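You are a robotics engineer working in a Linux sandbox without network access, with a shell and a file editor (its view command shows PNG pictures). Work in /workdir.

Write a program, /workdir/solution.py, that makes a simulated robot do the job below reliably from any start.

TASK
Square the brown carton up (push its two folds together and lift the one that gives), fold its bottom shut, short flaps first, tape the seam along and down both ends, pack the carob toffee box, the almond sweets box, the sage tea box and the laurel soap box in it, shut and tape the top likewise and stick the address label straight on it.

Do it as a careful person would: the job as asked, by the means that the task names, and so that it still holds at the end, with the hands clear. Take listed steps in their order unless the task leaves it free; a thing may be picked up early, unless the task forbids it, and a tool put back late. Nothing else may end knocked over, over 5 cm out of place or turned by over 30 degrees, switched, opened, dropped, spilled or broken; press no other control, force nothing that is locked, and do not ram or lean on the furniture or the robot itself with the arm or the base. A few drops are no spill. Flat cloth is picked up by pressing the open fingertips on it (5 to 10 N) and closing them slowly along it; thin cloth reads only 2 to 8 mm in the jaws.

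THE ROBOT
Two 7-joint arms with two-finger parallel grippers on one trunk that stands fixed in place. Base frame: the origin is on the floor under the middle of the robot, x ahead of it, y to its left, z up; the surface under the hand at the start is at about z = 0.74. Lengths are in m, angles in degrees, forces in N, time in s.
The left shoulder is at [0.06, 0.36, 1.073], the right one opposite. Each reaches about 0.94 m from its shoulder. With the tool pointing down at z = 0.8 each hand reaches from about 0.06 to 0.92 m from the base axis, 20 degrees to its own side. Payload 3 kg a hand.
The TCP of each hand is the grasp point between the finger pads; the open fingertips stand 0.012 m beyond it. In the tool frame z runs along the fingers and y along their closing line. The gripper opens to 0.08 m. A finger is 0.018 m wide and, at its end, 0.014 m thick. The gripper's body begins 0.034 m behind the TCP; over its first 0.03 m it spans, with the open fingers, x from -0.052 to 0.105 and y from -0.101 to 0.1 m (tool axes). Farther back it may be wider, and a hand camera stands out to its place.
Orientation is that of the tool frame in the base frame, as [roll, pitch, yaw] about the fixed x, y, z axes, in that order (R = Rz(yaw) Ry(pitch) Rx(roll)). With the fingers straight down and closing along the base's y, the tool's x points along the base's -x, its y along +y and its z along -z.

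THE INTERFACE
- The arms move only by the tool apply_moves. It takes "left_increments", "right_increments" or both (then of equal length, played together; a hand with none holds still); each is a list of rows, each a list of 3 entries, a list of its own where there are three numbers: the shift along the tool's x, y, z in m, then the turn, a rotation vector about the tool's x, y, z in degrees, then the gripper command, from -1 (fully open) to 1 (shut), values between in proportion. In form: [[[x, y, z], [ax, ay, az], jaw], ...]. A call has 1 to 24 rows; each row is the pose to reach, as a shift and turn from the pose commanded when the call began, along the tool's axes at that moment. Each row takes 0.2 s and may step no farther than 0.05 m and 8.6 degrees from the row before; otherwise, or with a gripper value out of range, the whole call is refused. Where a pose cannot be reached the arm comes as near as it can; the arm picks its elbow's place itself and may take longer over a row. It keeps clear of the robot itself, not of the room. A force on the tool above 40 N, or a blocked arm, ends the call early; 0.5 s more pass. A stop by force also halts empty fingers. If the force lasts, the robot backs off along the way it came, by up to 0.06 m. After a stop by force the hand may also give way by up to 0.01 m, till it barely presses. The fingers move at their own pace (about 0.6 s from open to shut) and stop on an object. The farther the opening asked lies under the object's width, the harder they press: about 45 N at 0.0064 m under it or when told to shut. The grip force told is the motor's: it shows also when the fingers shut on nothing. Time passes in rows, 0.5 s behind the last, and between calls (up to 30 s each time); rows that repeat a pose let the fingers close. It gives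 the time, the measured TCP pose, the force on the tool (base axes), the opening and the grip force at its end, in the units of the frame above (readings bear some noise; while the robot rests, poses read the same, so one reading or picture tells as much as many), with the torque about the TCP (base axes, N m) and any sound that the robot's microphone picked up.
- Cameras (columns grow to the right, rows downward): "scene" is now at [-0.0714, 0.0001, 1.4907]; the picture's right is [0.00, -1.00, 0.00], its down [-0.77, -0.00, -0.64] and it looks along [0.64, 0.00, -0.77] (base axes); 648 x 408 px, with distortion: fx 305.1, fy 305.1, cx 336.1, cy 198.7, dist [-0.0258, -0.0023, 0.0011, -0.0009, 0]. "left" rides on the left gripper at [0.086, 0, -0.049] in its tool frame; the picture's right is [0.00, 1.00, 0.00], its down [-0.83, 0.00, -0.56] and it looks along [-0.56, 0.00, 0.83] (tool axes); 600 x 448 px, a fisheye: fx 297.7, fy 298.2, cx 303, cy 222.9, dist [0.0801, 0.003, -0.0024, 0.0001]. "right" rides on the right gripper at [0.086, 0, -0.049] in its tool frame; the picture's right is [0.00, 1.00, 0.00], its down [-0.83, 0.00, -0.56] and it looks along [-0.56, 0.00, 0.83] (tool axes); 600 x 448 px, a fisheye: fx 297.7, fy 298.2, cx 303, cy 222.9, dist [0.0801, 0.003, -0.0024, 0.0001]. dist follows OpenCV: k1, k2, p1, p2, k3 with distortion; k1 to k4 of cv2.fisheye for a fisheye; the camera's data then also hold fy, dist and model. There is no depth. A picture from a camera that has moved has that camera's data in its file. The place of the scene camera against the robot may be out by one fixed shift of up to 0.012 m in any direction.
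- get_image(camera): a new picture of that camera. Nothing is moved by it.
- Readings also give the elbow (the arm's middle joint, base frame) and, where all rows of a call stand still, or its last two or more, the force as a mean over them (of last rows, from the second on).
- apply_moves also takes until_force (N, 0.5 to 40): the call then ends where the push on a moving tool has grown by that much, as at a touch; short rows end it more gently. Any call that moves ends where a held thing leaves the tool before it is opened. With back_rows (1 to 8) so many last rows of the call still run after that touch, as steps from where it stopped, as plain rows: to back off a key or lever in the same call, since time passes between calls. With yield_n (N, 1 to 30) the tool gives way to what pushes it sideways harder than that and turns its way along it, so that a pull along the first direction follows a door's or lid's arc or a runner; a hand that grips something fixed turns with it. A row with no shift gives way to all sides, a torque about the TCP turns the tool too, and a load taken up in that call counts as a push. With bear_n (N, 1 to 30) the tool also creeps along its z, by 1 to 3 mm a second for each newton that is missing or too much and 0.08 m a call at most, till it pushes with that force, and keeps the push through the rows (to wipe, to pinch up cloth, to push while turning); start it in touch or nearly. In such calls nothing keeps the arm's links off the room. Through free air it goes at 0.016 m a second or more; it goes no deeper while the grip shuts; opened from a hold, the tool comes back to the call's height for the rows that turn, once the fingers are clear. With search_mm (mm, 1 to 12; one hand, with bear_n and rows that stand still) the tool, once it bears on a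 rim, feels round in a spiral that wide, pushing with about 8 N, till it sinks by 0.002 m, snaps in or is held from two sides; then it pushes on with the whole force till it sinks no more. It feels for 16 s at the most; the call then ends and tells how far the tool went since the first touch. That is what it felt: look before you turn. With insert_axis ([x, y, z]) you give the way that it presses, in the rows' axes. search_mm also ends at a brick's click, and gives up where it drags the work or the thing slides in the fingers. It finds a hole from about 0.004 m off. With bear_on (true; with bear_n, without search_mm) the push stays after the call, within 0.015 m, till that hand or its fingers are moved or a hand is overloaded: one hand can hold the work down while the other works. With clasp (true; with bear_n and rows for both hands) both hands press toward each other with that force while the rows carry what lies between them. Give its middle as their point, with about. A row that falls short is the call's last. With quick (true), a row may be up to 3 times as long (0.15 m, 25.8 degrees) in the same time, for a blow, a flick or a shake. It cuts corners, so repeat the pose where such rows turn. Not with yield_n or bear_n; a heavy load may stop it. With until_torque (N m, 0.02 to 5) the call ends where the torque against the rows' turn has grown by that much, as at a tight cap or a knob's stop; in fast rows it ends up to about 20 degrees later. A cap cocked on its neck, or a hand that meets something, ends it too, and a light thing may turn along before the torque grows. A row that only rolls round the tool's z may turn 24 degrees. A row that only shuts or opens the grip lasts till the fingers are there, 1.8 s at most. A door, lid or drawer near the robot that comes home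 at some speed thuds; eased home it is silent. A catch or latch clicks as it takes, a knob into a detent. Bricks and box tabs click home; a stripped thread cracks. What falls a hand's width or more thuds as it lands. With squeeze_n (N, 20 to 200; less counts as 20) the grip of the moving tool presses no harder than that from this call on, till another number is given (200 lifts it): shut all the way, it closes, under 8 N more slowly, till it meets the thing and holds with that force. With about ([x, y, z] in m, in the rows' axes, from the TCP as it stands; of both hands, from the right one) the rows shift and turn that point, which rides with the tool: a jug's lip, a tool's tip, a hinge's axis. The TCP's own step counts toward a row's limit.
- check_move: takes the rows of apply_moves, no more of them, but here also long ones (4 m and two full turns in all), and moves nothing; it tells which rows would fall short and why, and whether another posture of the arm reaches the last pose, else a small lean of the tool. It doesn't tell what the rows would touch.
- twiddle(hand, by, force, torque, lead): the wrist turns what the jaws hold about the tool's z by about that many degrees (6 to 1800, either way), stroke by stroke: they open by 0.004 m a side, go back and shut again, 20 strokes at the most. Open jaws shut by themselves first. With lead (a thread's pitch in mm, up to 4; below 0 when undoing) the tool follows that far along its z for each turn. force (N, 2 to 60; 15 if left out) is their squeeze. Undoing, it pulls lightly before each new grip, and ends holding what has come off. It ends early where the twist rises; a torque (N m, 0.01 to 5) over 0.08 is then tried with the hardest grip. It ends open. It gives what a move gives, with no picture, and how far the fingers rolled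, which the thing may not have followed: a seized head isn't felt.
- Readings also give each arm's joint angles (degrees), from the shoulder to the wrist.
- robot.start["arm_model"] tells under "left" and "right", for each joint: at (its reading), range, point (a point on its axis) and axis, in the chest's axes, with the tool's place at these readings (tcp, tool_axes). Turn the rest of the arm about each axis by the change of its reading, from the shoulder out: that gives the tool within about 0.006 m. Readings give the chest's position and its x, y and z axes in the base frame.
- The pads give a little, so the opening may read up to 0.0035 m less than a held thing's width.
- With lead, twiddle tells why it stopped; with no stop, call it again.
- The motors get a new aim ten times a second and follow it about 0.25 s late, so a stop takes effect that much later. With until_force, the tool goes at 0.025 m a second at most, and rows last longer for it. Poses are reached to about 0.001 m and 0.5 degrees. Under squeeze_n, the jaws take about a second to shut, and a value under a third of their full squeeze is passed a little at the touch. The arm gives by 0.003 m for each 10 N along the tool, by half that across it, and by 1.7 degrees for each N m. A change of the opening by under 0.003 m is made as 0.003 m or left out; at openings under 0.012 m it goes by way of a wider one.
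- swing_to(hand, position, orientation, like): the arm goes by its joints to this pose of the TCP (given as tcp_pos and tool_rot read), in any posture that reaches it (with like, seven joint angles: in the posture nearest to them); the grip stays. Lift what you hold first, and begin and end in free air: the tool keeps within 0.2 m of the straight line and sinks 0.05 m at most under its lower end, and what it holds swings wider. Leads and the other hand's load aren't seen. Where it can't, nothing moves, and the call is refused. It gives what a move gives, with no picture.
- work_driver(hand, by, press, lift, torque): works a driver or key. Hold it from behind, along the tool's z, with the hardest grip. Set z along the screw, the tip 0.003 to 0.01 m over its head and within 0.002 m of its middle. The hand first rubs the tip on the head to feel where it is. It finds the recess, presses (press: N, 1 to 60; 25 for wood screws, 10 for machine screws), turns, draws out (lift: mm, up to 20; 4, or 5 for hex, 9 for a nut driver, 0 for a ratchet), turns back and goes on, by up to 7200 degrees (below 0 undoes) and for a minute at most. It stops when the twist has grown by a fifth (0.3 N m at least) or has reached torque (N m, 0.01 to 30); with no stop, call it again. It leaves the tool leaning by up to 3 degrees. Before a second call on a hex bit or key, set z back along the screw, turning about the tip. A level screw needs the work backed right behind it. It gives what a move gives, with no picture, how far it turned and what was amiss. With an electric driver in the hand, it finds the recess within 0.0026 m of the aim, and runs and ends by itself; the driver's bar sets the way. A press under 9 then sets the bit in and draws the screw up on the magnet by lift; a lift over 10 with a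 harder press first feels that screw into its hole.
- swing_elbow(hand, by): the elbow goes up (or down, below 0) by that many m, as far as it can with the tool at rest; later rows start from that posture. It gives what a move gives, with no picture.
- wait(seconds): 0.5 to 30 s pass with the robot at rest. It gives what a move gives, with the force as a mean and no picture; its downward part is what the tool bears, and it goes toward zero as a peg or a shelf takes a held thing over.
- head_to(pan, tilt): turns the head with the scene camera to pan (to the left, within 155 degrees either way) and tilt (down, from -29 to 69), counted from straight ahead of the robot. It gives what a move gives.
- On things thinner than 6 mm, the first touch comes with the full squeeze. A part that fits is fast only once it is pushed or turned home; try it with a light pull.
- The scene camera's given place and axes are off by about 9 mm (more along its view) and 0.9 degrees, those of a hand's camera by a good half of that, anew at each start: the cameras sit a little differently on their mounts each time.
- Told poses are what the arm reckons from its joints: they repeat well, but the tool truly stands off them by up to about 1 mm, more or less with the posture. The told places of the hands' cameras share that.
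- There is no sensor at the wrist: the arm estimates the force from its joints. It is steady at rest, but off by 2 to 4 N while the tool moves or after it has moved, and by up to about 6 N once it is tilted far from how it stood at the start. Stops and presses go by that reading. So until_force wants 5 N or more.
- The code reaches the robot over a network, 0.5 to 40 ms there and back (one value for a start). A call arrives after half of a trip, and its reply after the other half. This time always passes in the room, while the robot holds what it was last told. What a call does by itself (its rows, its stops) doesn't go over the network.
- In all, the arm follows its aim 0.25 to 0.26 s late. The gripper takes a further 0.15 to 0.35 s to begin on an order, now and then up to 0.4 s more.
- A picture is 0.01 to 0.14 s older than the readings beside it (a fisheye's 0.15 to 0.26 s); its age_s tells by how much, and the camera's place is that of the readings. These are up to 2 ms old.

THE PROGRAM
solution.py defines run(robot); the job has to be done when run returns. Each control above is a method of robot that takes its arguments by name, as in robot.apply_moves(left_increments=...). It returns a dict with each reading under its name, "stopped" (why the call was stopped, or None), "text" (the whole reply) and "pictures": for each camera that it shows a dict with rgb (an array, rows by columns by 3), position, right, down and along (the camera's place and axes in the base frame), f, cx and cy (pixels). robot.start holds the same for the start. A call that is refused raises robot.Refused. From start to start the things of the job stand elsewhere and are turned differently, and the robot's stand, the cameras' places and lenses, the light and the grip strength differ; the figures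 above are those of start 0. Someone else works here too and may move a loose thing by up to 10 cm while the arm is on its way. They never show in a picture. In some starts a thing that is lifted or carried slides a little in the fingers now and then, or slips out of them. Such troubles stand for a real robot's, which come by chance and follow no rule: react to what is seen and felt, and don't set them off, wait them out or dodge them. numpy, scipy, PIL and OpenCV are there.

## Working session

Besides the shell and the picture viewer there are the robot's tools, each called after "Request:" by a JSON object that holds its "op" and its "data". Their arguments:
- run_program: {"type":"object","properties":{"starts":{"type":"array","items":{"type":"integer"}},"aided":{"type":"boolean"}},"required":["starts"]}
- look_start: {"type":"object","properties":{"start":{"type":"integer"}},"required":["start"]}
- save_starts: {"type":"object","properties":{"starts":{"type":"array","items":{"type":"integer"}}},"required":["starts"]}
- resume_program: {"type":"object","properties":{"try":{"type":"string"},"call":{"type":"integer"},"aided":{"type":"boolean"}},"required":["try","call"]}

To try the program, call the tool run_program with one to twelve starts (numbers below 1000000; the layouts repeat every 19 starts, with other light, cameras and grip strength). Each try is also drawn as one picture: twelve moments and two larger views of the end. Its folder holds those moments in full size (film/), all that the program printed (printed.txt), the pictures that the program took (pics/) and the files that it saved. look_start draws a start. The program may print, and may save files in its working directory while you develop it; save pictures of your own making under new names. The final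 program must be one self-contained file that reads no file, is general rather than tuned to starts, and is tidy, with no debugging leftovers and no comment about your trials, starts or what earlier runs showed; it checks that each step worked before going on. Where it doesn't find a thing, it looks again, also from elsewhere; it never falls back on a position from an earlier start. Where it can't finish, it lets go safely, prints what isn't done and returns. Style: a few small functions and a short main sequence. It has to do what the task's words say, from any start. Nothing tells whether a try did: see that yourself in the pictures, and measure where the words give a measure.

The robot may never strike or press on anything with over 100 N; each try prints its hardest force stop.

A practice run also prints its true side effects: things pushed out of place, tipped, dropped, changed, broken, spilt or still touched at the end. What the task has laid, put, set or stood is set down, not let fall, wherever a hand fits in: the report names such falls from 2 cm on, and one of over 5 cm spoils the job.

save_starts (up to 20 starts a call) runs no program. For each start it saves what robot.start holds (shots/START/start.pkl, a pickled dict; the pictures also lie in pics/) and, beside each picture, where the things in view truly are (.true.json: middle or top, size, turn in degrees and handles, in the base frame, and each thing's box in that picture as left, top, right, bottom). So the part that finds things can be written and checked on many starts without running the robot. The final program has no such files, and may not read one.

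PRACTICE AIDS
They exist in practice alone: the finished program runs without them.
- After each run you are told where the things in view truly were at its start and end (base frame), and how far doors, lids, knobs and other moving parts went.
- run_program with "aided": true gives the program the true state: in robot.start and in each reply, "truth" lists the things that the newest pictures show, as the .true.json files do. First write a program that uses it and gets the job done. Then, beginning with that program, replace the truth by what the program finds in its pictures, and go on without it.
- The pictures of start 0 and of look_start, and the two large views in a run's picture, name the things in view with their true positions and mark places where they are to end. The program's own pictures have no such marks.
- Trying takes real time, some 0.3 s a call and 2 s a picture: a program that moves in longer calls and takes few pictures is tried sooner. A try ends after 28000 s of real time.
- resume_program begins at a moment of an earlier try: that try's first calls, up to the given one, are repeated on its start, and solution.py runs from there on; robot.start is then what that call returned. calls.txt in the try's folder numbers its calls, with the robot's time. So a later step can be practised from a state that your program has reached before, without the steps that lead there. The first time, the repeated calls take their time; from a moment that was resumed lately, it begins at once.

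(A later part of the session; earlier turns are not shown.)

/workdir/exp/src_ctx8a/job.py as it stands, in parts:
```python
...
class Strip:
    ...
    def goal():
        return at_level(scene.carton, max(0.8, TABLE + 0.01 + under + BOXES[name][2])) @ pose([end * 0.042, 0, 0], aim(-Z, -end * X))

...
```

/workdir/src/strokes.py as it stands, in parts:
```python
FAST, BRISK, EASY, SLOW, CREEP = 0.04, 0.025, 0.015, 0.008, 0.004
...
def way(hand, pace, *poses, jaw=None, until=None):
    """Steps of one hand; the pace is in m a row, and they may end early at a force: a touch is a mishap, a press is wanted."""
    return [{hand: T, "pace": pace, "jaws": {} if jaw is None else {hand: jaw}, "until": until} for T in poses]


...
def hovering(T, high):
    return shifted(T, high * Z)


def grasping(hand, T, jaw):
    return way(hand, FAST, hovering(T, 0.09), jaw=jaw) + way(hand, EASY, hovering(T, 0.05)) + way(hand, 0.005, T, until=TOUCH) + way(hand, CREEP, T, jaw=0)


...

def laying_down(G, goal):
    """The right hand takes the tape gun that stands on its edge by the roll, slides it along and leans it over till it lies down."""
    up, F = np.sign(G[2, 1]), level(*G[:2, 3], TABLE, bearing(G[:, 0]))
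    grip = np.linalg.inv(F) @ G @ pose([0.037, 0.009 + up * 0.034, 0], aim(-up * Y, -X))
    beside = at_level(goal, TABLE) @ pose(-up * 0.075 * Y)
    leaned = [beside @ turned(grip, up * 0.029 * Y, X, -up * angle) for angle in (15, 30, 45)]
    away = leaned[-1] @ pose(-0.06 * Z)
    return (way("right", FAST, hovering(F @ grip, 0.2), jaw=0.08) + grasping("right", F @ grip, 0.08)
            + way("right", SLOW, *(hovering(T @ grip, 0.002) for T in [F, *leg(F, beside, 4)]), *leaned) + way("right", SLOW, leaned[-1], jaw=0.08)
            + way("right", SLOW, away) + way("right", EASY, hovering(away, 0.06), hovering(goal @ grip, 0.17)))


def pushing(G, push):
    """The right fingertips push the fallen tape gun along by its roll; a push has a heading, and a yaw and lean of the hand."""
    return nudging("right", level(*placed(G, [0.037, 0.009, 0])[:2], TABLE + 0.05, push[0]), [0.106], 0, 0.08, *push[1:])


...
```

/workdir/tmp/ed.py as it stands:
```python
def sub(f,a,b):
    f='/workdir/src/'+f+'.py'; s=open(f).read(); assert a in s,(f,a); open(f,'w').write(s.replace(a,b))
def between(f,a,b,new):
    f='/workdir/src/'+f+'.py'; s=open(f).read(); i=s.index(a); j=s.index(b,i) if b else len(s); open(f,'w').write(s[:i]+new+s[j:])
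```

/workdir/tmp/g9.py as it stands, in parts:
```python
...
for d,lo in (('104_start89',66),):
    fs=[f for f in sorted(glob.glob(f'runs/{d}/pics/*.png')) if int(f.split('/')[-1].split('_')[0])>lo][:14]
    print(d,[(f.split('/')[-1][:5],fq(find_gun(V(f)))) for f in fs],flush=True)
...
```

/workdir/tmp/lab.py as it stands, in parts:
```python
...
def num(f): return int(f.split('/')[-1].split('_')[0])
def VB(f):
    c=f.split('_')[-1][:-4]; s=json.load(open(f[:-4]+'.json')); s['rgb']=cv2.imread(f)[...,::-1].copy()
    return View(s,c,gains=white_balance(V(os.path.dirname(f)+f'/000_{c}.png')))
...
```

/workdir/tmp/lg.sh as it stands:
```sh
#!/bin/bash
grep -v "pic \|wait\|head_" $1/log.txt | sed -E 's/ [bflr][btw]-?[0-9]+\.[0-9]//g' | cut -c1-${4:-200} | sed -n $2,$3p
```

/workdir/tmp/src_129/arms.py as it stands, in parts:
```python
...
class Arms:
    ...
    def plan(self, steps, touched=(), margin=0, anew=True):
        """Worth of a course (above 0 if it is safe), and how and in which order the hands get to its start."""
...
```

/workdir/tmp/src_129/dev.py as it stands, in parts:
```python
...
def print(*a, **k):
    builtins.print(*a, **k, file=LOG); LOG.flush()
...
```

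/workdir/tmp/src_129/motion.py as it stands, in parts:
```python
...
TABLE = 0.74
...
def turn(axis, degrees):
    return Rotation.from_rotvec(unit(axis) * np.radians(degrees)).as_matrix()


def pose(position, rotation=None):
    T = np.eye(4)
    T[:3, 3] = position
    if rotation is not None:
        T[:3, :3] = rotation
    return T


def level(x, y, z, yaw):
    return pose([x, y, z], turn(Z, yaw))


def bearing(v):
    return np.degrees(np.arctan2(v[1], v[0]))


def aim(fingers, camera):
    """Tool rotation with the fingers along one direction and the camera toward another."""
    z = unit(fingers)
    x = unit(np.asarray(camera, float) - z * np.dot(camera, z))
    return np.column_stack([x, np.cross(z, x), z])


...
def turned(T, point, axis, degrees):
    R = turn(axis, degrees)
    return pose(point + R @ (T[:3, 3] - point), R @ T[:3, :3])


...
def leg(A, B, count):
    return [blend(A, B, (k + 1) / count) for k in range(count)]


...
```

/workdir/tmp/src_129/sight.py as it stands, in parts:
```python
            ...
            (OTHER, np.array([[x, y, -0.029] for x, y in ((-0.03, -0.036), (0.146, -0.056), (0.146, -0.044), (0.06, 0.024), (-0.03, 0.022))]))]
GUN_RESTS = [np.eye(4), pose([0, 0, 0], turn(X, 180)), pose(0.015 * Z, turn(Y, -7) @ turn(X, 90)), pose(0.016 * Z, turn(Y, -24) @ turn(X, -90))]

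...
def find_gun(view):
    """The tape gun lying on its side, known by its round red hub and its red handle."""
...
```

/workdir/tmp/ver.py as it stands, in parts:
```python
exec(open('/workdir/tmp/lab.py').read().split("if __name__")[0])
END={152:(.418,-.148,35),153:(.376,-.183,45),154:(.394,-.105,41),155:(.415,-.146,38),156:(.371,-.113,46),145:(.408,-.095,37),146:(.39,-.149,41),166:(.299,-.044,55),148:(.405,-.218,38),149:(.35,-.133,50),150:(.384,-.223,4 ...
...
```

```bash
cd /workdir && cp tmp/final_129.py solution.py; for s in 18 9; do echo == $s; sed -n '/STAGE/,$p' runs/130_start$s/log.txt | sed -E 's/ [a-z]{2}-?[0-9]+\.[0-9]//g' | cut -c1-210 | head -$((s==18?75:45)); done; echo == 2; sed -n '/STAGE/,$p' runs/130_start2/log.txt | sed -E 's/ [a-z]{2}-?[0-9]+\.[0-9]//g' | grep -v "wait\|WITHDRAW\|note" | cut -c1-230 | grep -A200 "STAGE -90" | head -70
```

```text
== 18
STAGE 90 [ 0.6326 -0.6118  0.8612]
#64 86s apply R[0.633 -0.612 1.050] F[-4.4 0.7 -3.0] w22
#65 86s wait L[0.479 0.460 1.161] F[-0.6 -1.0 1.0] w80 R[0.633 -0.612 1.050] F[-4.7 2.5 -3.2] w22
  ready 0 / 1 3.63 l0r0 0s
#66 91s apply R[0.633 -0.612 0.891] F[-2.3 -0.1 -3.3] w22
#67 93s apply R[0.633 -0.612 0.861] F[-2.9 3.1 -3.8] w22
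#68 95s apply R[0.633 -0.612 0.860] F[-3.4 1.6 -1.9] w80
#69 96s wait L[0.479 0.460 1.160] F[-1.8 -1.5 1.4] w80 R[0.633 -0.612 0.860] F[-3.4 1.8 -2.0] w80
#70 98s apply R[0.603 -0.548 0.865] F[-1.6 1.3 -1.7] w80
#71 101s apply R[0.603 -0.548 1.065] F[-3.5 0.6 -5.9] w80
#72 102s apply L[0.480 0.510 1.160] F[0.1 -2.3 2.2] w80
#73 104s apply R[0.480 -0.511 1.138] F[-3.0 1.5 -2.2] w80
  WITHDRAW [] [0.91, 0.97, 0.89]
#74 pic scene
  note tape g (0.928,-1.095,-26) err[466 -552] -77.4
   GUN (0.928,-1.095,-26) y1.0 true ([0.462, -0.543, 1.107], -129.0, 100)
#75 pic scene
  note tape g (0.894,-1.116,-44) err[431 -573] 85.2
   GUN (0.894,-1.116,-44) y1.0 true ([0.463, -0.543, 1.107], -129.0, 100)
#76 107s apply L[0.479 0.510 1.160] F[-0.5 -0.2 1.8] w80
#77 108s apply R[0.480 -0.511 1.138] F[-2.8 1.4 -2.2] w80
  WITHDRAW [] [0.91, 0.97, 0.89]
#78 109s apply L[0.479 0.509 1.160] F[-0.5 -0.4 1.9] w80
#79 110s apply R[0.480 -0.511 1.138] F[-3.0 1.5 -2.1] w80
  WITHDRAW ['-100.34 r2l0', '-204.51 r0l0', '-149.48 r2l0', '-155.29 r2l0'] [0.91, 0.97, 0.89]
#80 112s apply L[0.500 0.409 1.180] F[0.3 -0.4 1.3] w80
#81 113s swing L[0.500 0.410 1.180] F[1.4 -1.5 1.7] w80
#82 114s apply R[0.500 -0.410 1.158] F[-2.2 -1.1 -3.5] w80
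#83 118s swing R[0.500 -0.410 1.157] F[-0.3 -1.5 1.6] w80 heard: thud, thud, thud
  WITHDRAW ['-100.34 r2l0', '-204.51 r0l0', '-149.48 r2l0', '-155.29 r2l0', '-100.29 r2l0', '-204.46 r0l0', '-149.43 r2l0', '-155.24 r2l0'] [0.91, 0.97, 0.89]
#84 120s apply R[0.519 -0.310 1.197] F[-0.7 -0.6 0.8] w80 
#85 121s apply L[0.520 0.310 1.220] F[-1.1 0.2 0.9] w80 
  WITHDRAW ['-100.29 r2l0', '-204.46 r0l0', '-149.43 r2l0', '-155.24 r2l0', '-100.24 r2l0', '-142.63 l0r1', '-149.38 r2l0', '-155.19 r2l0'] [0.91, 0.97, 0.89]
#86 123s apply L[0.539 0.210 1.281] F[0.2 -0.4 3.5] w80 
#87 124s apply R[0.538 -0.210 1.257] F[-2.2 -1.0 2.0] w80 
  WITHDRAW ['-100.24 r2l0', '-142.63 l0r1', '-149.38 r2l0', '-155.19 r2l0', '-100.19 r2l0', '-142.58 l0r1', '-149.33 r2l0', '-155.14 r2l0'] [0.91, 0.97, 0.89]
  FAILED the arms find no way to their next place insist:1704 return_gun:2077 take_gun:2045 right_gun:2026 ready:373 ['-100.19 r2l0', '-142.58 l0r1', '-149.33 r2l0', '-155.14 r2l0'] [0.77, 0.91, 0.97, 0.89]
the arms find no way to their next place
#88 125s apply L[0.540 0.211 1.281] F[-0.6 -1.7 0.8] w80 
#89 126s apply R[0.539 -0.210 1.257] F[-1.4 -0.7 1.2] w80 
#90 127s wait L[0.540 0.211 1.281] F[-0.8 -1.7 1.0] w80 R[0.539 -0.210 1.257] F[-1.2 -0.8 1.3] w80 
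#91 130s apply R[0.480 -0.510 1.257] F[0.5 0.5 3.4] w80 
#92 132s apply L[0.479 0.510 1.260] F[-0.1 -2.1 1.3] w80 
  WITHDRAW ['-100.24 r2l0', '-142.63 l0r1', '-149.38 r2l0', '-155.19 r2l0', '-100.19 r2l0', '-142.58 l0r1', '-149.33 r2l0', '-155.14 r2l0'] [0.91, 0.97, 0.89]
  LET GO done
#93 pic scene 
#94 133s apply L[0.480 0.459 1.159] F[0.0 -0.3 2.0] w80 
#95 134s apply R[0.479 -0.460 1.160] F[-0.2 0.8 1.4] w80
#96 136s wait L[0.480 0.460 1.160] F[1.1 -1.2 2.2] w80 R[0.480 -0.460 1.160] F[0.3 0.0 0.5] w80
  ready 0 / 1 3.65 l0r0 0s
#97 pic scene
#98 137s head_ L[0.480 0.460 1.160] F[1.0 -1.1 2.1] w80 R[0.480 -0.460 1.160] F[0.2 0.3 0.5] w80
#99 138s wait L[0.480 0.460 1.160] F[0.9 -1.2 2.1] w80 R[0.480 -0.460 1.160] F[0.4 0.1 0.6] w80
#100 pic scene
#101 140s head_ L[0.480 0.460 1.160] F[0.9 -1.2 2.2] w80 R[0.480 -0.460 1.160] F[0.2 0.0 0.6] w80
#102 141s wait L[0.480 0.460 1.160] F[0.9 -1.2 2.0] w80 R[0.480 -0.460 1.160] F[0.3 0.2 0.6] w80
#103 pic scene
#104 142s head_ L[0.480 0.460 1.160] F[1.0 -1.2 2.1] w80 R[0.480 -0.460 1.160] F[0.4 0.1 0.6] w80
#105 143s wait L[0.480 0.460 1.160] F[1.0 -1.2 2.1] w80 R[0.480 -0.460 1.160] F[0.4 0.0 0.6] w80
#106 pic scene
#107 146s apply L[0.420 0.149 1.100] F[1.7 -1.0 1.5] w80
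#108 147s wait L[0.420 0.150 1.100] F[0.8 -1.4 -0.1] w80 R[0.480 -0.460 1.160] F[-0.5 0.4 1.0] w80
  ready 0 / 1 3.62 l0r0 0s
#109 pic left
#110 149s apply L[0.621 0.201 1.100] F[0.7 -1.3 1.0] w80
#111 150s wait L[0.620 0.201 1.100] F[0.5 -0.4 1.3] w80 R[0.480 -0.460 1.160] F[-0.6 -0.2 0.5] w80
  ready 0 / 1 3.63 l0r0 0s
#112 pic left
#113 152s apply R[0.449 -0.200 1.099] F[-1.4 -1.1 0.3] w80
#114 153s wait L[0.620 0.201 1.100] F[0.4 -0.4 0.3] w80 R[0.449 -0.200 1.099] F[-1.2 -1.3 0.2] w80
  ready 0 / 1 3.61 l0r0 0s
#115 pic right
#116 156s apply R[0.450 -0.499 1.100] F[-2.2 -1.5 0.7] w80
#117 157s wait L[0.620 0.201 1.100] F[0.4 -1.9 2.0] w80 R[0.450 -0.499 1.100] F[-2.0 -1.5 0.6] w80
  ready 0 / 1 3.62 r0l0 0s
== 9
STAGE 90 [ 0.5666 -0.4479  0.8612]
#64 80s apply R[0.487 -0.440 1.203] F[1.7 -0.8 -4.7] w22 
#65 85s swing R[0.567 -0.448 1.203] F[-1.0 -1.2 -1.9] w22 
#66 88s apply R[0.566 -0.448 1.050] F[-2.3 -1.6 -3.1] w22
  enter right True dq [-2  0  2  0  0 -1  1] [  -2  -28   -4  146 -134   36 -103]
#67 89s wait L[0.480 0.460 1.159] F[0.0 -1.9 1.1] w80 R[0.567 -0.448 1.050] F[-2.2 -1.3 -3.1] w22
  ready 0 / 1 3.45 r2l0 0s
#68 93s apply R[0.566 -0.448 0.891] F[-1.7 -0.2 -2.5] w22
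#69 95s apply R[0.567 -0.448 0.860] F[-2.5 -2.6 -2.5] w22
#70 96s apply R[0.567 -0.448 0.861] F[-2.4 -1.5 -2.1] w80
#71 98s wait L[0.480 0.460 1.159] F[0.0 -1.5 0.5] w80 R[0.567 -0.448 0.861] F[-2.3 -1.4 -2.1] w80
#72 100s apply R[0.506 -0.412 0.865] F[-1.4 -1.6 0.7] w80
#73 103s apply R[0.506 -0.412 1.065] F[-2.7 -0.5 -0.5] w80 heard: thud
#74 105s apply R[0.479 -0.510 1.137] F[-0.3 -1.9 0.5] w80 
#75 106s apply L[0.480 0.510 1.160] F[0.5 -1.5 0.6] w80 
  WITHDRAW [] [0.84, 0.92, 0.98]
#76 pic scene 
#77 108s apply R[0.555 -0.526 1.138] F[-3.0 -1.1 -1.4] w80 
#78 113s swing R[0.480 -0.460 1.160] F[1.7 -1.8 -0.8] w80 
#79 113s apply R[0.480 -0.460 1.160] F[1.9 -1.9 -1.3] w80 
  enter right True dq [ 1  0 -1  0  0  0  0] [-14 -23   1 129   0  74 -14]
#80 114s apply L[0.479 0.460 1.160] F[0.0 -0.9 -0.6] w80 
#81 115s wait L[0.479 0.460 1.160] F[0.1 -1.2 -0.4] w80 R[0.480 -0.460 1.160] F[1.9 -1.8 -1.4] w80 
  ready 0 / 1 3.35 r2l0 0s
#82 pic scene 
#83 117s head_ L[0.479 0.460 1.160] F[0.0 -1.2 -0.3] w80 R[0.480 -0.460 1.160] F[2.0 -1.8 -1.4] w80 
#84 118s wait L[0.479 0.460 1.160] F[0.2 -1.2 -0.3] w80 R[0.480 -0.460 1.160] F[1.9 -1.8 -1.3] w80 
#85 pic scene 
#86 120s head_ L[0.479 0.460 1.160] F[0.2 -1.1 -0.4] w80 R[0.480 -0.460 1.160] F[2.0 -1.8 -1.4] w80 
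#87 121s wait L[0.479 0.460 1.160] F[0.1 -1.1 -0.4] w80 R[0.480 -0.460 1.160] F[2.0 -1.8 -1.3] w80 
#88 pic scene 
#89 123s head_ L[0.479 0.460 1.160] F[0.1 -1.2 -0.4] w80 R[0.480 -0.460 1.160] F[2.0 -1.8 -1.4] w80 
#90 124s wait L[0.479 0.460 1.160] F[0.3 -1.1 -0.5] w80 R[0.480 -0.460 1.160] F[2.1 -1.9 -1.4] w80 
#91 pic scene 
#92 127s apply L[0.419 0.150 1.100] F[-0.1 0.1 0.9] w80
#93 128s wait L[0.419 0.150 1.100] F[-0.2 -0.4 1.1] w80 R[0.480 -0.460 1.160] F[1.5 -0.9 -1.1] w80
  ready 0 / 1 3.63 l0r0 0s
#94 pic left
#95 130s apply L[0.621 0.200 1.100] F[-1.5 -0.2 0.5] w80 
#96 131s wait L[0.620 0.200 1.100] F[-0.9 0.0 0.3] w80 R[0.480 -0.460 1.160] F[1.1 -0.4 -0.7] w80 
  ready 0 / 1 3.64 l0r0 0s
#97 pic left 
#98 134s apply R[0.451 -0.201 1.099] F[0.4 -1.2 1.0] w80
#99 134s wait L[0.620 0.200 1.100] F[-0.8 -0.4 0.5] w80 R[0.451 -0.200 1.099] F[0.6 -1.0 0.8] w80
  ready 0 / 1 3.61 l0r0 0s
== 2
STAGE -90 [ 0.4948 -0.6276  0.8446]
#142 214s apply R[0.430 -0.579 1.202] F[-1.0 1.7 -5.3] w22 
  REFUSED it found no way there; nothing moved
#143 217s swing R[0.542 -0.546 1.257] F[-1.5 3.1 -5.1] w22 
#144 221s swing R[0.505 -0.636 1.203] F[-1.4 1.4 -0.7] w22 
#145 224s apply R[0.494 -0.627 1.050] F[-0.8 2.0 -1.2] w22
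  enter right True dq [-1  0  1  0  0  0  0] [-38 -26   5 143 150  28  91]
  ready 0 / 1 2.96 r2l0 0s
#147 230s apply R[0.494 -0.628 0.876] F[-2.1 3.0 -1.7] w22
#148 232s apply R[0.495 -0.628 0.846] F[-2.0 2.4 3.8] w22
#149 234s apply R[0.495 -0.628 0.847] F[-2.9 1.6 2.9] w80
#151 238s apply R[0.428 -0.603 0.846] F[-1.3 2.0 0.2] w80
#152 241s apply R[0.429 -0.603 1.046] F[-2.1 2.7 -2.4] w80
#153 242s apply L[0.480 0.510 1.160] F[-1.7 2.4 1.7] w80
#154 244s apply R[0.482 -0.584 1.135] F[-1.4 2.0 -3.1] w80 
#155 pic scene 
   GUN (0.985,-0.920,19) y0.0 true ([0.509, -0.597, 1.08], 34.0, 99)
#156 245s apply L[0.480 0.510 1.160] F[-1.6 1.5 1.5] w80 
#157 246s apply R[0.521 -0.611 1.136] F[-2.5 3.3 -0.6] w80 
#158 248s apply L[0.480 0.510 1.160] F[-1.8 0.5 1.4] w80 
#159 248s apply R[0.522 -0.611 1.135] F[-2.3 2.8 -1.3] w80 
#160 250s apply L[0.500 0.410 1.180] F[-1.3 2.9 2.2] w80 
#161 251s swing L[0.500 0.410 1.180] F[-1.2 2.0 1.9] w80 
#162 252s apply R[0.522 -0.611 1.135] F[-2.3 2.5 -0.3] w80 
#163 256s swing R[0.500 -0.410 1.157] F[-0.8 0.8 -0.4] w80 heard: thud
#164 258s apply L[0.521 0.310 1.220] F[-0.6 3.0 1.2] w80
#165 260s apply R[0.520 -0.311 1.196] F[-0.4 1.2 0.0] w80
#166 262s apply L[0.541 0.210 1.279] F[-0.8 1.7 2.0] w80
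#167 264s apply R[0.540 -0.210 1.256] F[-1.1 0.4 -0.4] w80 
  FAILED the arms find no way to their next place insist:1704 return_gun:2077 take_gun:2045 right_gun:2026 ready:373 ['-81.79 r2l0', '-95.40 r2l0', '-132.05 r2l0', '-131.03 r2l0'] [0.71, 0.79, 0.83, 0.9]
the arms find no way to their next place
#168 265s apply L[0.541 0.210 1.279] F[-0.2 1.6 1.1] w80 
#169 267s apply R[0.540 -0.210 1.256] F[-1.2 0.4 -0.8] w80 
#171 270s apply L[0.480 0.510 1.261] F[-2.2 0.5 1.2] w80 
#172 272s apply R[0.480 -0.510 1.257] F[-1.3 1.7 0.5] w80 
  LET GO done
#173 pic scene 
   GUN (0.650,-0.501,131) y-0.9 true None
#174 pic scene 
   GUN (0.650,-0.498,131) y-0.9 true None
#175 275s apply L[0.480 0.510 1.261] F[-1.9 0.8 2.7] w80 
#176 276s apply R[0.480 -0.510 1.256] F[-1.7 0.8 0.0] w80 
#177 278s apply R[0.570 -0.498 1.061] F[-1.0 0.8 -0.1] w80
  ready 0 / 4 3.64 l0r0 0s
#179 pic right
#180 pic scene
   GUN (0.648,-0.494,131) y-0.9 true ([0.622, -0.486, 0.827], 75.0, 90)
REMEDY laying_down (0.550,-0.750,35)
#181 285s apply R[0.633 -0.476 1.022] F[0.3 0.8 -0.1] w80
  ready 0 / 1 3.37 l0r0 0s
#183 pic right
#184 288s apply R[0.632 -0.476 0.913] F[0.6 1.7 0.4] w80
#185 289s apply R[0.632 -0.476 0.873] F[-0.4 -0.4 0.6] w80
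#186 290s apply R[0.633 -0.475 0.861] F[0.4 0.7 0.6] w80 stopped in row 5 (right hand): the force on the tool changed by as much as was asked; the commanded pose now lies on the row's lin
  FAILED a move was stopped (stopped in row 5 (right hand): the force on the tool changed by as much as was asked; the commanded pose now lies on the row's lin insist:1704 return_gun:2077 take_gun:2045 right_gun:2033 play:318 ['3.
a move was stopped (stopped in row 5 (right hand): the force on the tool changed by as much as was asked; the commanded pose now lies on the row's line, as far along as the tool got)
#187 291s apply L[0.479 0.510 1.260] F[-2.3 1.3 1.6] w80
#188 294s apply R[0.640 -0.485 0.969] F[0.5 -0.6 -1.0] w80
#190 298s apply R[0.480 -0.510 1.137] F[1.7 0.0 -0.7] w80
#191 299s apply L[0.480 0.510 1.261] F[-1.7 1.7 0.8] w80
  LET GO done
#192 pic scene
   GUN (0.603,-0.600,85) y-0.9 true ([0.6, -0.587, 0.789], 80.0, 90)
#193 pic scene
   GUN (0.603,-0.601,85) y-0.9 true ([0.6, -0.587, 0.789], 80.0, 90)
#194 302s apply L[0.480 0.510 1.261] F[-1.7 1.6 0.8] w80
#195 303s apply R[0.481 -0.510 1.137] F[1.3 0.1 0.1] w80
#196 307s apply R[0.524 -0.601 1.060] F[-1.4 1.5 0.1] w80
  ready 0 / 4 3.64 r0l0 0s
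#198 pic right
```

View /workdir/runs/130_start18/film.png

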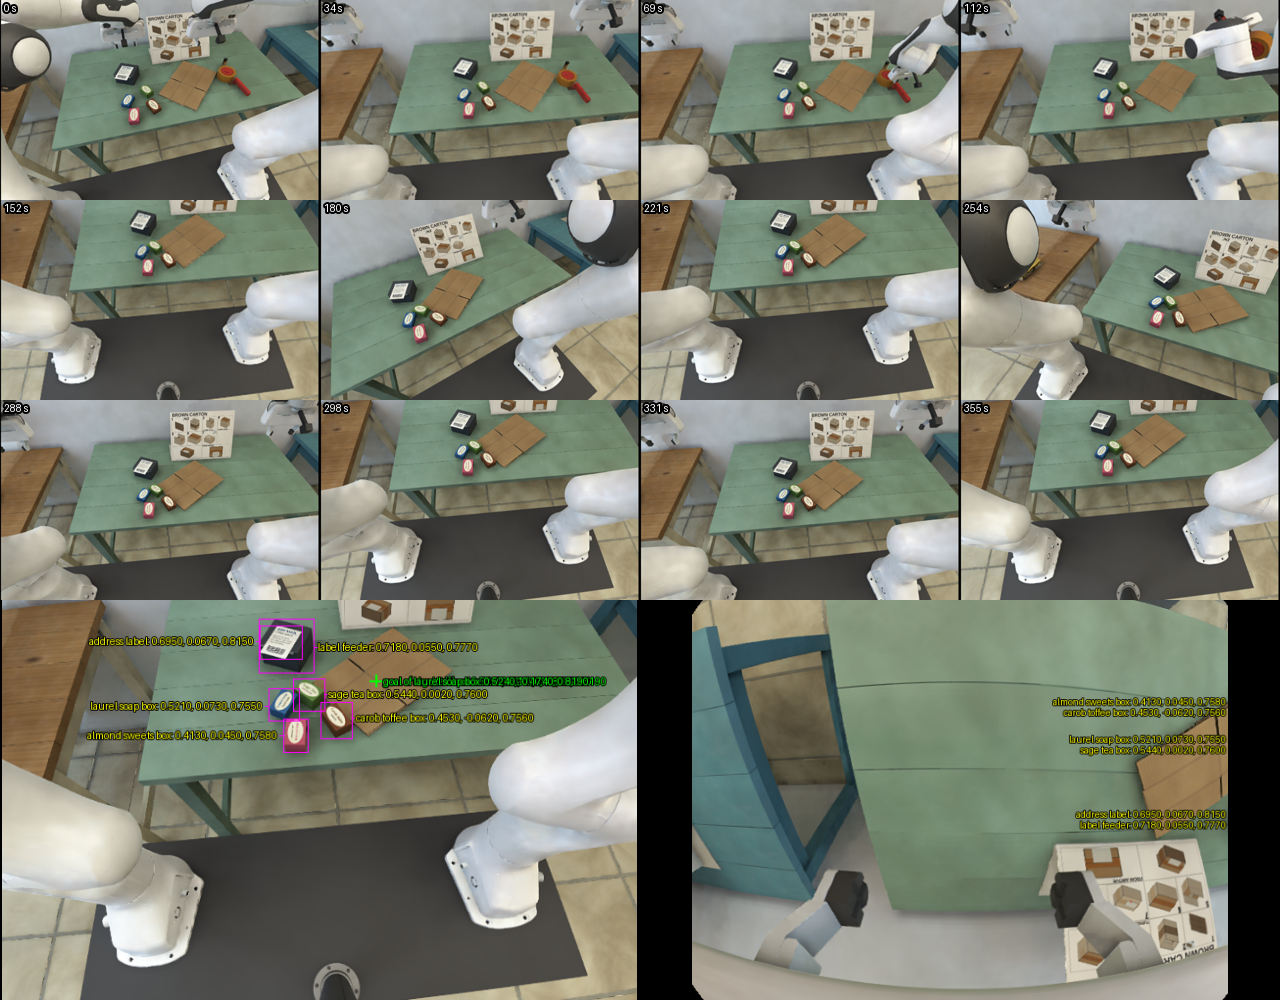

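View /workdir/runs/130_start9/film.png

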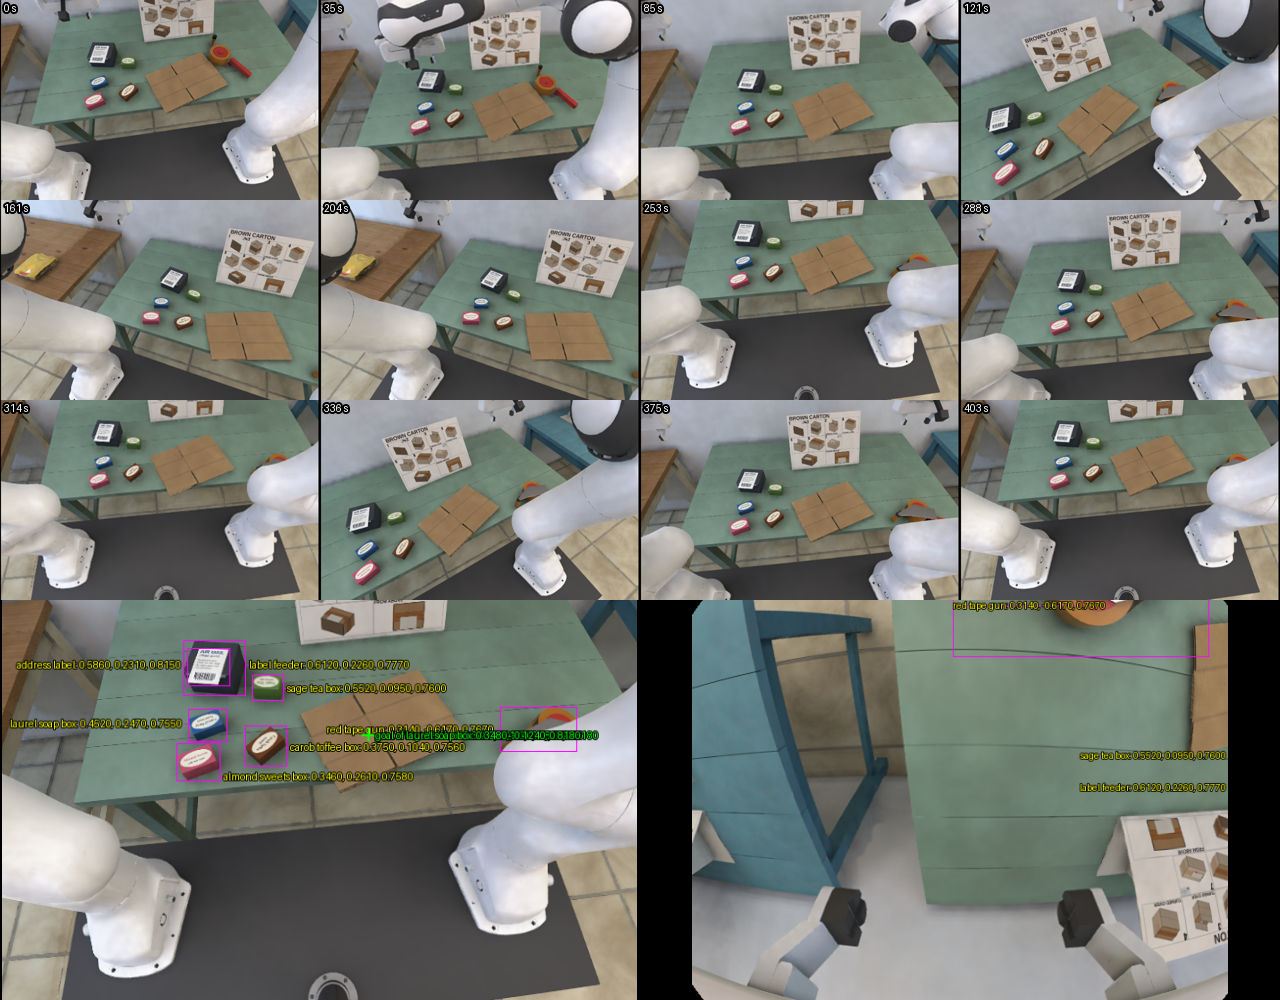

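```bash
cd /workdir && export OMP_NUM_THREADS=1 && python3 - <<'E'
exec(open('tmp/ed.py').read())
between('scene','        for hand, x, y in (("left", 0.42, 0.15)','            if self.arms.plan(steps)[0] > 0:','''        for hand, x, y, camera in LOOKOUTS:
            steps = way(hand, FAST, pose([x, y, 1.1], aim(-Z, camera)))
''')
E
sed -n 1,20p src/scene.py;  sed -n '/STAGE/,$p' runs/130_start2/log.txt | sed -E 's/ [a-z]{2}-?[0-9]+\.[0-9]//g' | grep -v "wait\|WITHDRAW\|note" | cut -c1-170 | grep -A200 "#198" | head -48; ls runs/130_start2/pics/*.png | tail -22 | xargs -n1 basename | tr '\n' ' '
```

```text
HOME = both(lambda hand: way(hand, FAST, pose([0.48, -SIDE[hand] * 0.46, 1.16], aim(-Z, -X))))
AHEAD = (-5, 52)
SPREAD = [0.03, 0.03, 8, 10, 15, 15, 15, 15]


def alike(T, other):
    """Of a level pose and the same turned half round, the one that is more like another."""
    return T if T[:3, 0] @ other[:3, 0] > 0 else T @ level(0, 0, 0, 180)


class Scene:
    """What the cameras have shown of the table and the things on it."""

    def __init__(self, arms):
        self.arms, self.places, self.homes, self.gaze = arms, {}, {}, None
        self.mounts = {camera: np.eye(4) for camera in CAMERAS}
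        self.gains = {camera: 1 for camera in CAMERAS}
        self.table = self.bench = self.lean = self.needed = self.carton = self.states = self.shape = self.angles = None
#198 pic right
   GUN (0.603,-0.590,80) y-0.9 true ([0.6, -0.587, 0.789], 80.0, 90)
REMEDY laying_down (0.550,-0.750,35)
#199 312s apply R[0.607 -0.566 1.023] F[-0.7 0.9 -0.4] w80
  ready 0 / 1 3.37 l0r0 0s
#201 pic right
#202 314s apply R[0.606 -0.567 0.913] F[0.0 1.0 -1.3] w80
#203 316s apply R[0.607 -0.567 0.873] F[-1.3 2.0 -0.5] w80
#204 318s apply R[0.607 -0.567 0.823] F[0.5 1.7 -1.1] w80
#205 320s apply R[0.607 -0.567 0.823] F[0.0 1.7 -1.3] w54
#206 326s apply R[0.536 -0.689 0.826] F[-0.7 0.6 -5.1] w54
#207 328s apply R[0.565 -0.730 0.819] F[0.5 1.1 -5.4] w54
#208 329s apply R[0.565 -0.730 0.819] F[0.5 0.5 -2.1] w80
#209 331s apply R[0.567 -0.776 0.858] F[-0.4 1.5 -0.8] w80
#210 334s apply R[0.568 -0.736 1.022] F[-0.4 2.1 0.2] w80 
#212 pic right 
#213 pic scene 
   GUN (0.539,-0.767,17) y0.0 true ([0.546, -0.756, 0.769], 18.0, 0)
#214 339s apply R[0.539 -0.848 1.060] F[-0.2 1.1 -0.7] w80 
  ready 3 / 4 3.64 r0l0 0s
#216 pic right 
   GUN (0.545,-0.759,19) y0.0 true ([0.546, -0.756, 0.769], 18.0, 0)
#217 343s apply R[0.585 -0.763 0.943] F[1.0 2.5 -0.6] w59 
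  ready 0 / 1 3.63 l0r0 0s
#219 pic right 
   GUN (0.546,-0.758,19) y0.0 true ([0.546, -0.756, 0.769], 18.0, 0)
#220 345s apply R[0.519 -0.785 0.864] F[-0.9 2.0 -0.6] w59 
#221 346s apply R[0.519 -0.785 0.824] F[-1.5 1.8 0.7] w59
#222 349s apply R[0.518 -0.785 0.773] F[-0.4 0.9 1.4] w59
#223 351s apply R[0.533 -0.780 0.774] F[-1.3 1.1 -0.5] w30
#224 352s apply R[0.533 -0.780 0.774] F[-0.6 0.5 -0.4] w22
#225 pic right
  grip [37 43 52] true [-27 17 7] ry6
#226 354s apply R[0.532 -0.780 0.813] F[-0.9 0.4 -5.6] w22
#227 355s apply R[0.533 -0.780 0.875] F[-0.8 1.3 -0.6] w0  stopped in row 5 (right hand): the held thing left the tool; the commanded pose is now the measured one
  FAILED a move was stopped (stopped in row 5 (right hand): the held thing left the tool; the commanded pose is now the measured one) run:2303 insist:1704 return_gun:2077
a move was stopped (stopped in row 5 (right hand): the held thing left the tool; the commanded pose is now the measured one)
#228 356s apply L[0.480 0.510 1.260] F[-0.7 1.2 1.0] w80 
#229 359s apply R[0.532 -0.780 0.955] F[-1.5 1.5 -2.2] w0 
#231 361s apply L[0.480 0.510 1.260] F[-0.9 1.3 0.9] w80 
#232 364s apply R[0.481 -0.509 1.137] F[-1.4 0.7 -0.5] w0
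  LET GO done
#233 pic scene
   GUN (0.533,-0.786,38) y0.0 true ([0.541, -0.774, 0.769], 40.0, 0)
#234 365s apply L[0.480 0.510 1.260] F[-1.9 2.2 1.4] w80
#235 366s apply R[0.481 -0.510 1.137] F[-0.9 0.9 -0.8] w0
#236 370s apply R[0.534 -0.706 1.060] F[-1.7 2.2 -0.1] w0 
  ready 1 / 4 3.64 r0l0 0s
167_right.png 184_scene.png 204_scene.png 205_scene.png 210_right.png 211_scene.png 214_right.png 224_scene.png 225_scene.png 230_right.png 233_right.png 246_right.png 247_scene.png 250_right.png 253_right.png 259_right.png 268_scene.png 273_right.png 276_right.png 283_right.png 286_right.png 296_right.png 
```

```bash
cd /workdir && export OMP_NUM_THREADS=1 && python3 - <<'E'
exec(open('tmp/ed.py').read())
sub('scene','AHEAD = (-5, 52)\n','''AHEAD = (-5, 52)
LOOKOUTS = [("left", 0.42, 0.15, -X), ("left", 0.62, 0.2, -X), ("left", 0.4, 0.1, -Y), ("right", 0.45, -0.2, -X), ("right", 0.45, -0.5, -X),
            ("right", 0.5, -0.75, -X), ("right", 0.42, -0.55, Y), ("right", 0.42, -0.5, -Y)]
''')
between('strokes','def laying_down(G, goal):','def pushing(G, push):','''def laying_down(G, goal):
    """The right hand takes the tape gun that stands on its edge by the roll, slides it along and leans it over till it lies down."""
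    def over(F, along, across, height):
        return level(*F[:2, 3], TABLE, bearing(F[:, 0])) @ pose([along, across, height], aim(-Z, -X))

    up = np.sign(G[2, 1])
    taken, upright = G @ pose([0.037, 0.009 + up * 0.034, 0], aim(-up * Y, -X)), over(goal, 0.037, -up * 0.075, 0.094 + up * 0.01)
    leaned = [turned(upright, over(goal, 0, -up * 0.046, 0)[:3, 3], goal[:3, 0], -up * angle) for angle in (17, 34, 50)]
    away = leaned[-1] @ pose(-0.06 * Z)
    return (way("right", FAST, over(G, 0, 0, 0.3), jaw=0.08) + way("right", EASY, taken @ pose(-0.1 * Z), taken @ pose(-0.05 * Z))
            + grasping("right", taken, 0.08)[2:] + way("right", SLOW, *(hovering(T, 0.002) for T in leg(taken, upright, 4)), *leaned)
            + way("right", SLOW, leaned[-1], jaw=0.08) + way("right", SLOW, away) + way("right", EASY, hovering(away, 0.06), over(goal, 0, 0, 0.3)))


''')
sub('sight','''GUN_RESTS = [np.eye(4), pose([0, 0, 0], turn(X, 180)), pose(0.015 * Z, turn(Y, -7) @ turn(X, 90)), pose(0.016 * Z, turn(Y, -24) @ turn(X, -90))]''',
'''GUN_RESTS = [pose(rise * Z, turn(Y, pitch) @ turn(X, roll))
             for rise, pitch, roll in ((0, 0, 0), (0, 0, 180), (0.015, -7, 90), (0.016, -24, -90), (0.054, 47, -90))]''')
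E
sed -n 70,132p src/sight.py; cat tmp/lab.py | head -30; grep -n "def play" -A28 src/arms.py; grep -n "def turn(" -A3 src/motion.py; ls tmp/*.py | tr '\n' ' '
```

```text
    return np.array([[x, y, z] + radius * turn(Z, a)[:, 0] for a in range(0, 360, 20) for z in heights])


RED, ORANGE, OTHER = 1, 2, 3
GUN_BODY = [(RED, (CORNERS - 0.5) * [0.128, 0.021, 0.028] + [-0.083, -0.017, 0]),
            (ORANGE, rings(*ROLLER[:2], 0.011, -0.026, 0.026)), (ORANGE, rings(0.037, 0.009, 0.053, -0.025, 0.025))]
GUN_FACE = [(RED, rings(0.037, 0.009, 0.035, 0.026))]
GUN_BACK = [(RED, rings(0.037, 0.009, 0.035, -0.026)),
            (OTHER, np.array([[x, y, -0.029] for x, y in ((-0.03, -0.036), (0.146, -0.056), (0.146, -0.044), (0.06, 0.024), (-0.03, 0.022))]))]
GUN_RESTS = [pose(rise * Z, turn(Y, pitch) @ turn(X, roll))
             for rise, pitch, roll in ((0, 0, 0), (0, 0, 180), (0.015, -7, 90), (0.016, -24, -90), (0.054, 47, -90))]


def gun_likeness(view, colours, G):
    """How many pixels are red or orange as the tape gun in a pose would make them, and how many of its pixels look wrong."""
    face_shows = (view.pose[:3, 3] - G[:3, 3]) @ G[:3, 2] > 0
    parts = GUN_BACK + GUN_BODY + GUN_FACE if face_shows else GUN_BODY + GUN_BACK
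    hulls = [cv2.convexHull(np.round(view.pixels(placed(G, points))).astype(np.int32)) for _, points in parts]
    x, y, width, height = cv2.boundingRect(np.clip(np.vstack(hulls), 0, np.int32(colours.shape[::-1]) - 1))
    drawn, seen = np.zeros((height, width), np.uint8), colours[y:y + height, x:x + width]
    for (colour, _), hull in zip(parts, hulls):
        cv2.fillConvexPoly(drawn, hull - np.int32([x, y]), colour)
    return np.array([np.sum((drawn == seen) & (seen != OTHER)), np.sum((drawn != seen) & (drawn > 0))])


def find_fallen_gun(view):
    """The pose, on either side or on either edge, in which the tape gun would look like a red patch and what is around that."""
    def worth(G):
        return gun_likeness(view, colours, G) @ [1, -0.7]

    def refined(G):
        for step in np.repeat([0.012, 0.006, 0.002], 3):
            for way in turn(Z, bearing(G[:, 0])).T[:2]:
                G = max((shifted(G, s * step * way) for s in (0, 1, -1)), key=worth)
            G = max((turned(G, placed(G, 0.03 * X), Z, s * 600 * step) for s in (0, 1, -1)), key=worth)
        return G

    def in_view(G):
        return view.sample(colours, placed(G, np.vstack([rings(0.037, 0.009, 0.05, 0), [-0.08, -0.017, 0]]))).all()

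    colours = np.select([view.mask("red") > 0, view.mask("orange") > 0], [RED, ORANGE], OTHER).astype(np.uint8)
    lines = [level(*T[:2, 3], GUN_HEIGHT, yaw) @ pose(along * X) for T, length, _ in view.blobs(view.mask("red"), GUN_HEIGHT + 0.015)
             if 0.05 < length < 0.25 for yaw in range(0, 360, 15) for along in (0.08, -0.03)]
    fits = [refined(G) for rest in GUN_RESTS for G in sorted(filter(in_view, (F @ rest for F in lines)), key=worth)[-8:]]
    G = max(filter(in_view, fits), key=worth, default=None)
    if G is not None and gun_likeness(view, colours, G) @ [1, -1.5] > 0:
        return G


def find_gun(view):
    """The tape gun lying on its side, known by its round red hub and its red handle."""
    red = view.mask("red")
    for hub, a, b in view.blobs(red, GUN_HEIGHT + 0.026):
        if 0.058 < b <= a < 0.082:
            points = view.at_height(view.rays(np.argwhere(cv2.erode(red, np.ones((2, 2))))[:, ::-1] - 0.5), GUN_HEIGHT + 0.005) - hub[:3, 3]
            points = points[np.abs(np.hypot(*points.T[:2]) - 0.13) < 0.06, :2]
            if len(points) > 30:
                middle = np.median(points, 0)
                yaw = bearing(-middle) - np.degrees(np.arcsin(0.026 / np.linalg.norm(middle)))
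                return level(*hub[:2, 3], GUN_HEIGHT, yaw) @ pose([-0.037, -0.009, 0])
    return find_fallen_gun(view)


exec(open('/workdir/tmp/pv.py').read())
def num(f): return int(f.split('/')[-1].split('_')[0])
def VB(f):
    c=f.split('_')[-1][:-4]; s=json.load(open(f[:-4]+'.json')); s['rgb']=cv2.imread(f)[...,::-1].copy()
    return View(s,c,gains=white_balance(V(os.path.dirname(f)+f'/000_{c}.png')))
if __name__=='__main__':
  for d in sorted(glob.glob('runs/*_start*')):
    if d[5:8] not in ('094','097','103','114','118','119'): continue
    for f in sorted(glob.glob(d+'/pics/*left.png'),key=num)[-3:-2]:
        v=VB(f); o=[]
        for least in (.1,.2,.3,.4,.5):
            w=((v.light>least)&(v.mask('table')==0)).astype(np.uint8)
            b=sorted(v.blobs(w,LABEL_HEIGHT),key=lambda t:max(abs(t[1]/.132-1),abs(t[2]/.088-1)))[:1]
            o+=['%.0f,%.0f,%.0f %.0fx%.0f'%(*1000*T[:2,3],bearing(T[:,0])%180,1000*a,1000*b) for T,a,b in b]
        print(d[5:].replace('start',''),find_label(v) is not None,' | '.join(o))
62:    def play(self, steps, **given):
63-        """Goes through a course, which has to go through."""
64-        for (pace, jaws, until), alike in groupby(steps, lambda step: (step["pace"], step["jaws"], step["until"])):
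65-            self.opening.update(jaws)
66-            touch = dict(until_force=until) if until else {}
67-            paths = self.fill(list(alike), min(pace, self.top_pace))
68-            for first in range(0, len(next(iter(paths.values()))), 24):
69-                stopped = self.move({h: path[first:first + 24] for h, path in paths.items()}, **given, **touch)
70-                if stopped and until != PRESS:
71-                    raise Failed(f"a move was stopped ({stopped})")
72-
73-    def settle(self):
74-        """Waits till the hands, which touch nothing, stand still, and counts on from where they are."""
75-        self.reading = self.robot.wait(seconds=0.5)
76-        self.aimed = {h: self.at(h) for h in HANDS}
77-        self.last_call = time.monotonic()
78-
79-    def keep_in_touch(self):
80-        """The robot must not be left without a call during long planning."""
81-        if time.monotonic() > self.last_call + 20:
82-            self.settle()
83-
84-    def options(self, hand, steps, touched, anew):
85-        """A hand's best ways into a course."""
86-        link, given = self.links[hand], [step[hand] for step in steps if hand in step]
87-        path = [given[0] if given else self.aimed[hand]]
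88-        for step in steps:
89-            path.append(step.get(hand, path[-1]))
90-        blocks, passed = ([b for name, some in self.blocks.items() if (name in touched) == which for b in some] for which in (False, True))
39:def turn(axis, degrees):
40-    return Rotation.from_rotvec(unit(axis) * np.radians(degrees)).as_matrix()
41-
42-
tmp/b.py tmp/b1.py tmp/b14.py tmp/b2.py tmp/b3.py tmp/b4.py tmp/b5.py tmp/benches.py tmp/benches2.py tmp/c1.py tmp/cal.py tmp/cal2.py tmp/cal3.py tmp/casts.py tmp/col.py tmp/col2.py tmp/d1.py tmp/e.py tmp/e1.py tmp/e2.py tmp/e3.py tmp/e4.py tmp/ed.py tmp/ev.py tmp/ev2.py tmp/f1.py tmp/final_094.py tmp/final_097.py tmp/final_103.py tmp/final_114.py tmp/final_118.py tmp/final_120.py tmp/final_129.py tmp/g1.py tmp/g10.py tmp/g11.py tmp/g12.py tmp/g139.py tmp/g2.py tmp/g3.py tmp/g4.py tmp/g5.py tmp/g6.py tmp/g7.py tmp/g8.py tmp/g9.py tmp/gfp.py tmp/go.py tmp/gp.py tmp/gp2.py tmp/gp3.py tmp/gp4.py tmp/gs.py tmp/h1.py tmp/h2.py tmp/h3.py tmp/h4.py tmp/harness121.py tmp/hd.py tmp/hd2.py tmp/k1.py tmp/k2.py tmp/k3.py tmp/kin.py tmp/l14.py tmp/l2.py tmp/lab.py tmp/lay.py tmp/lay19.py tmp/lay2.py tmp/lb1.py tmp/lb2.py tmp/lb3.py tmp/lib.py tmp/looks.py tmp/mkset.py tmp/mont.py tmp/n1.py tmp/o1.py tmp/ov.py tmp/p1.py tmp/p2.py tmp/p3.py tmp/pv.py tmp/room.py tmp/s1.py tmp/scan.py tmp/scan2.py tmp/scan3.py tmp/scan5.py tmp/scan6.py tmp/scan7.py tmp/scan8.py tmp/scan9.py tmp/scanG.py tmp/scanH.py tmp/scanO.py tmp/scanP.py tmp/scanQ.py tmp/scanR.py tmp/scanS.py tmp/scanT.py tmp/scanW.py tmp/sim.py tmp/sing.py tmp/st.py tmp/st121.py tmp/t.py tmp/t1.py tmp/t2.py tmp/t3.py tmp/t4.py tmp/t5.py tmp/t6.py tmp/t7.py tmp/t8.py tmp/tilt.py tmp/tilt2.py tmp/tq.py tmp/trap.py tmp/truthlay.py tmp/v1.py tmp/v2.py tmp/v3.py tmp/v4.py tmp/ver.py tmp/why.py tmp/why2.py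 tmp/x.py tmp/x1.py tmp/x10.py tmp/x11.py tmp/x12.py tmp/x13.py tmp/x14.py tmp/x2.py tmp/x3.py tmp/x4.py tmp/x5.py tmp/x6.py tmp/x7.py tmp/x8.py tmp/x9.py 
```

```bash
cd /workdir && export OMP_NUM_THREADS=1 && cat tmp/pv.py | head; cat > tmp/gf5.py <<'E'
exec(open('/workdir/tmp/lab.py').read().split("if __name__")[0])
import time
ALL=list(GUN_RESTS)
def show(G):
    if G is None: return 'None'
    k=int(np.argmin([np.abs(R[2,:3]-G[2,:3]).sum() for R in ALL])); return '%d(%.3f,%.3f,%.0f)'%(k,*G[:2,3],bearing(G[:,0]))
k=int(sys.argv[1]); fs=[]
for d,lo,hi in (('130_start2',200,300),('129_start151',385,440),('127_start3',80,140),('127_start9',80,140),('126_start7',80,330),('126_start3',80,105),('130_start9',84,130),('130_start7',80,200)):
    fs+=[f for f in sorted(glob.glob(f'runs/{d}/pics/*.png'),key=num) if lo<=num(f)<=hi and 'left' not in f]
rng=np.random.default_rng(0); more=[f for f in glob.glob('runs/129_start*/pics/*.png')]; fs+=list(rng.choice(more,260,replace=False))
t0=time.time(); n=0
for f in fs[k::2]:
    if time.time()-t0>100: break
    try: v=VB(f)
    except Exception as e: continue
    GUN_RESTS[:]=ALL; b=show(find_gun(v)); n+=1
    if b[0] in '4N':
        GUN_RESTS[:]=ALL[:4]; a=show(find_gun(v))
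        if a!=b: print(f[5:].replace('/pics',''),a,b)
print(n,len(fs[k::2]))
E
(python3 tmp/gf5.py 1 > tmp/o1.txt 2>&1 &); python3 tmp/gf5.py 0; sleep 5; cat tmp/o1.txt
```

```text
import sys,json,glob,os
SRC=os.environ.get('SRC','/workdir/src')
for _p in 'motion reach arms strokes camera sight layout scene job'.split(): exec(compile(open(f'{SRC}/{_p}.py').read(),_p+'.py','exec'))
np.set_printoptions(precision=4,suppress=True,linewidth=180)
def V(f):
    s=json.load(open(f[:-4]+'.json')); s['rgb']=cv2.imread(f)[...,::-1].copy(); return View(s,f.split('_')[-1][:-4])
def fp(T): return None if T is None else '(%.3f,%.3f,%.3f,%.0f,up%.1f)'%(*T[:3,3],bearing(T[:,0]),T[2,2])
130_start2/204_scene.png 3(0.645,-0.513,130) 4(0.620,-0.512,76)
130_start2/210_right.png None 4(0.625,-0.488,78)
195 195
130_start2/205_scene.png None 4(0.624,-0.514,79)
130_start2/211_scene.png 3(0.647,-0.514,131) 4(0.621,-0.512,77)
194 194
```

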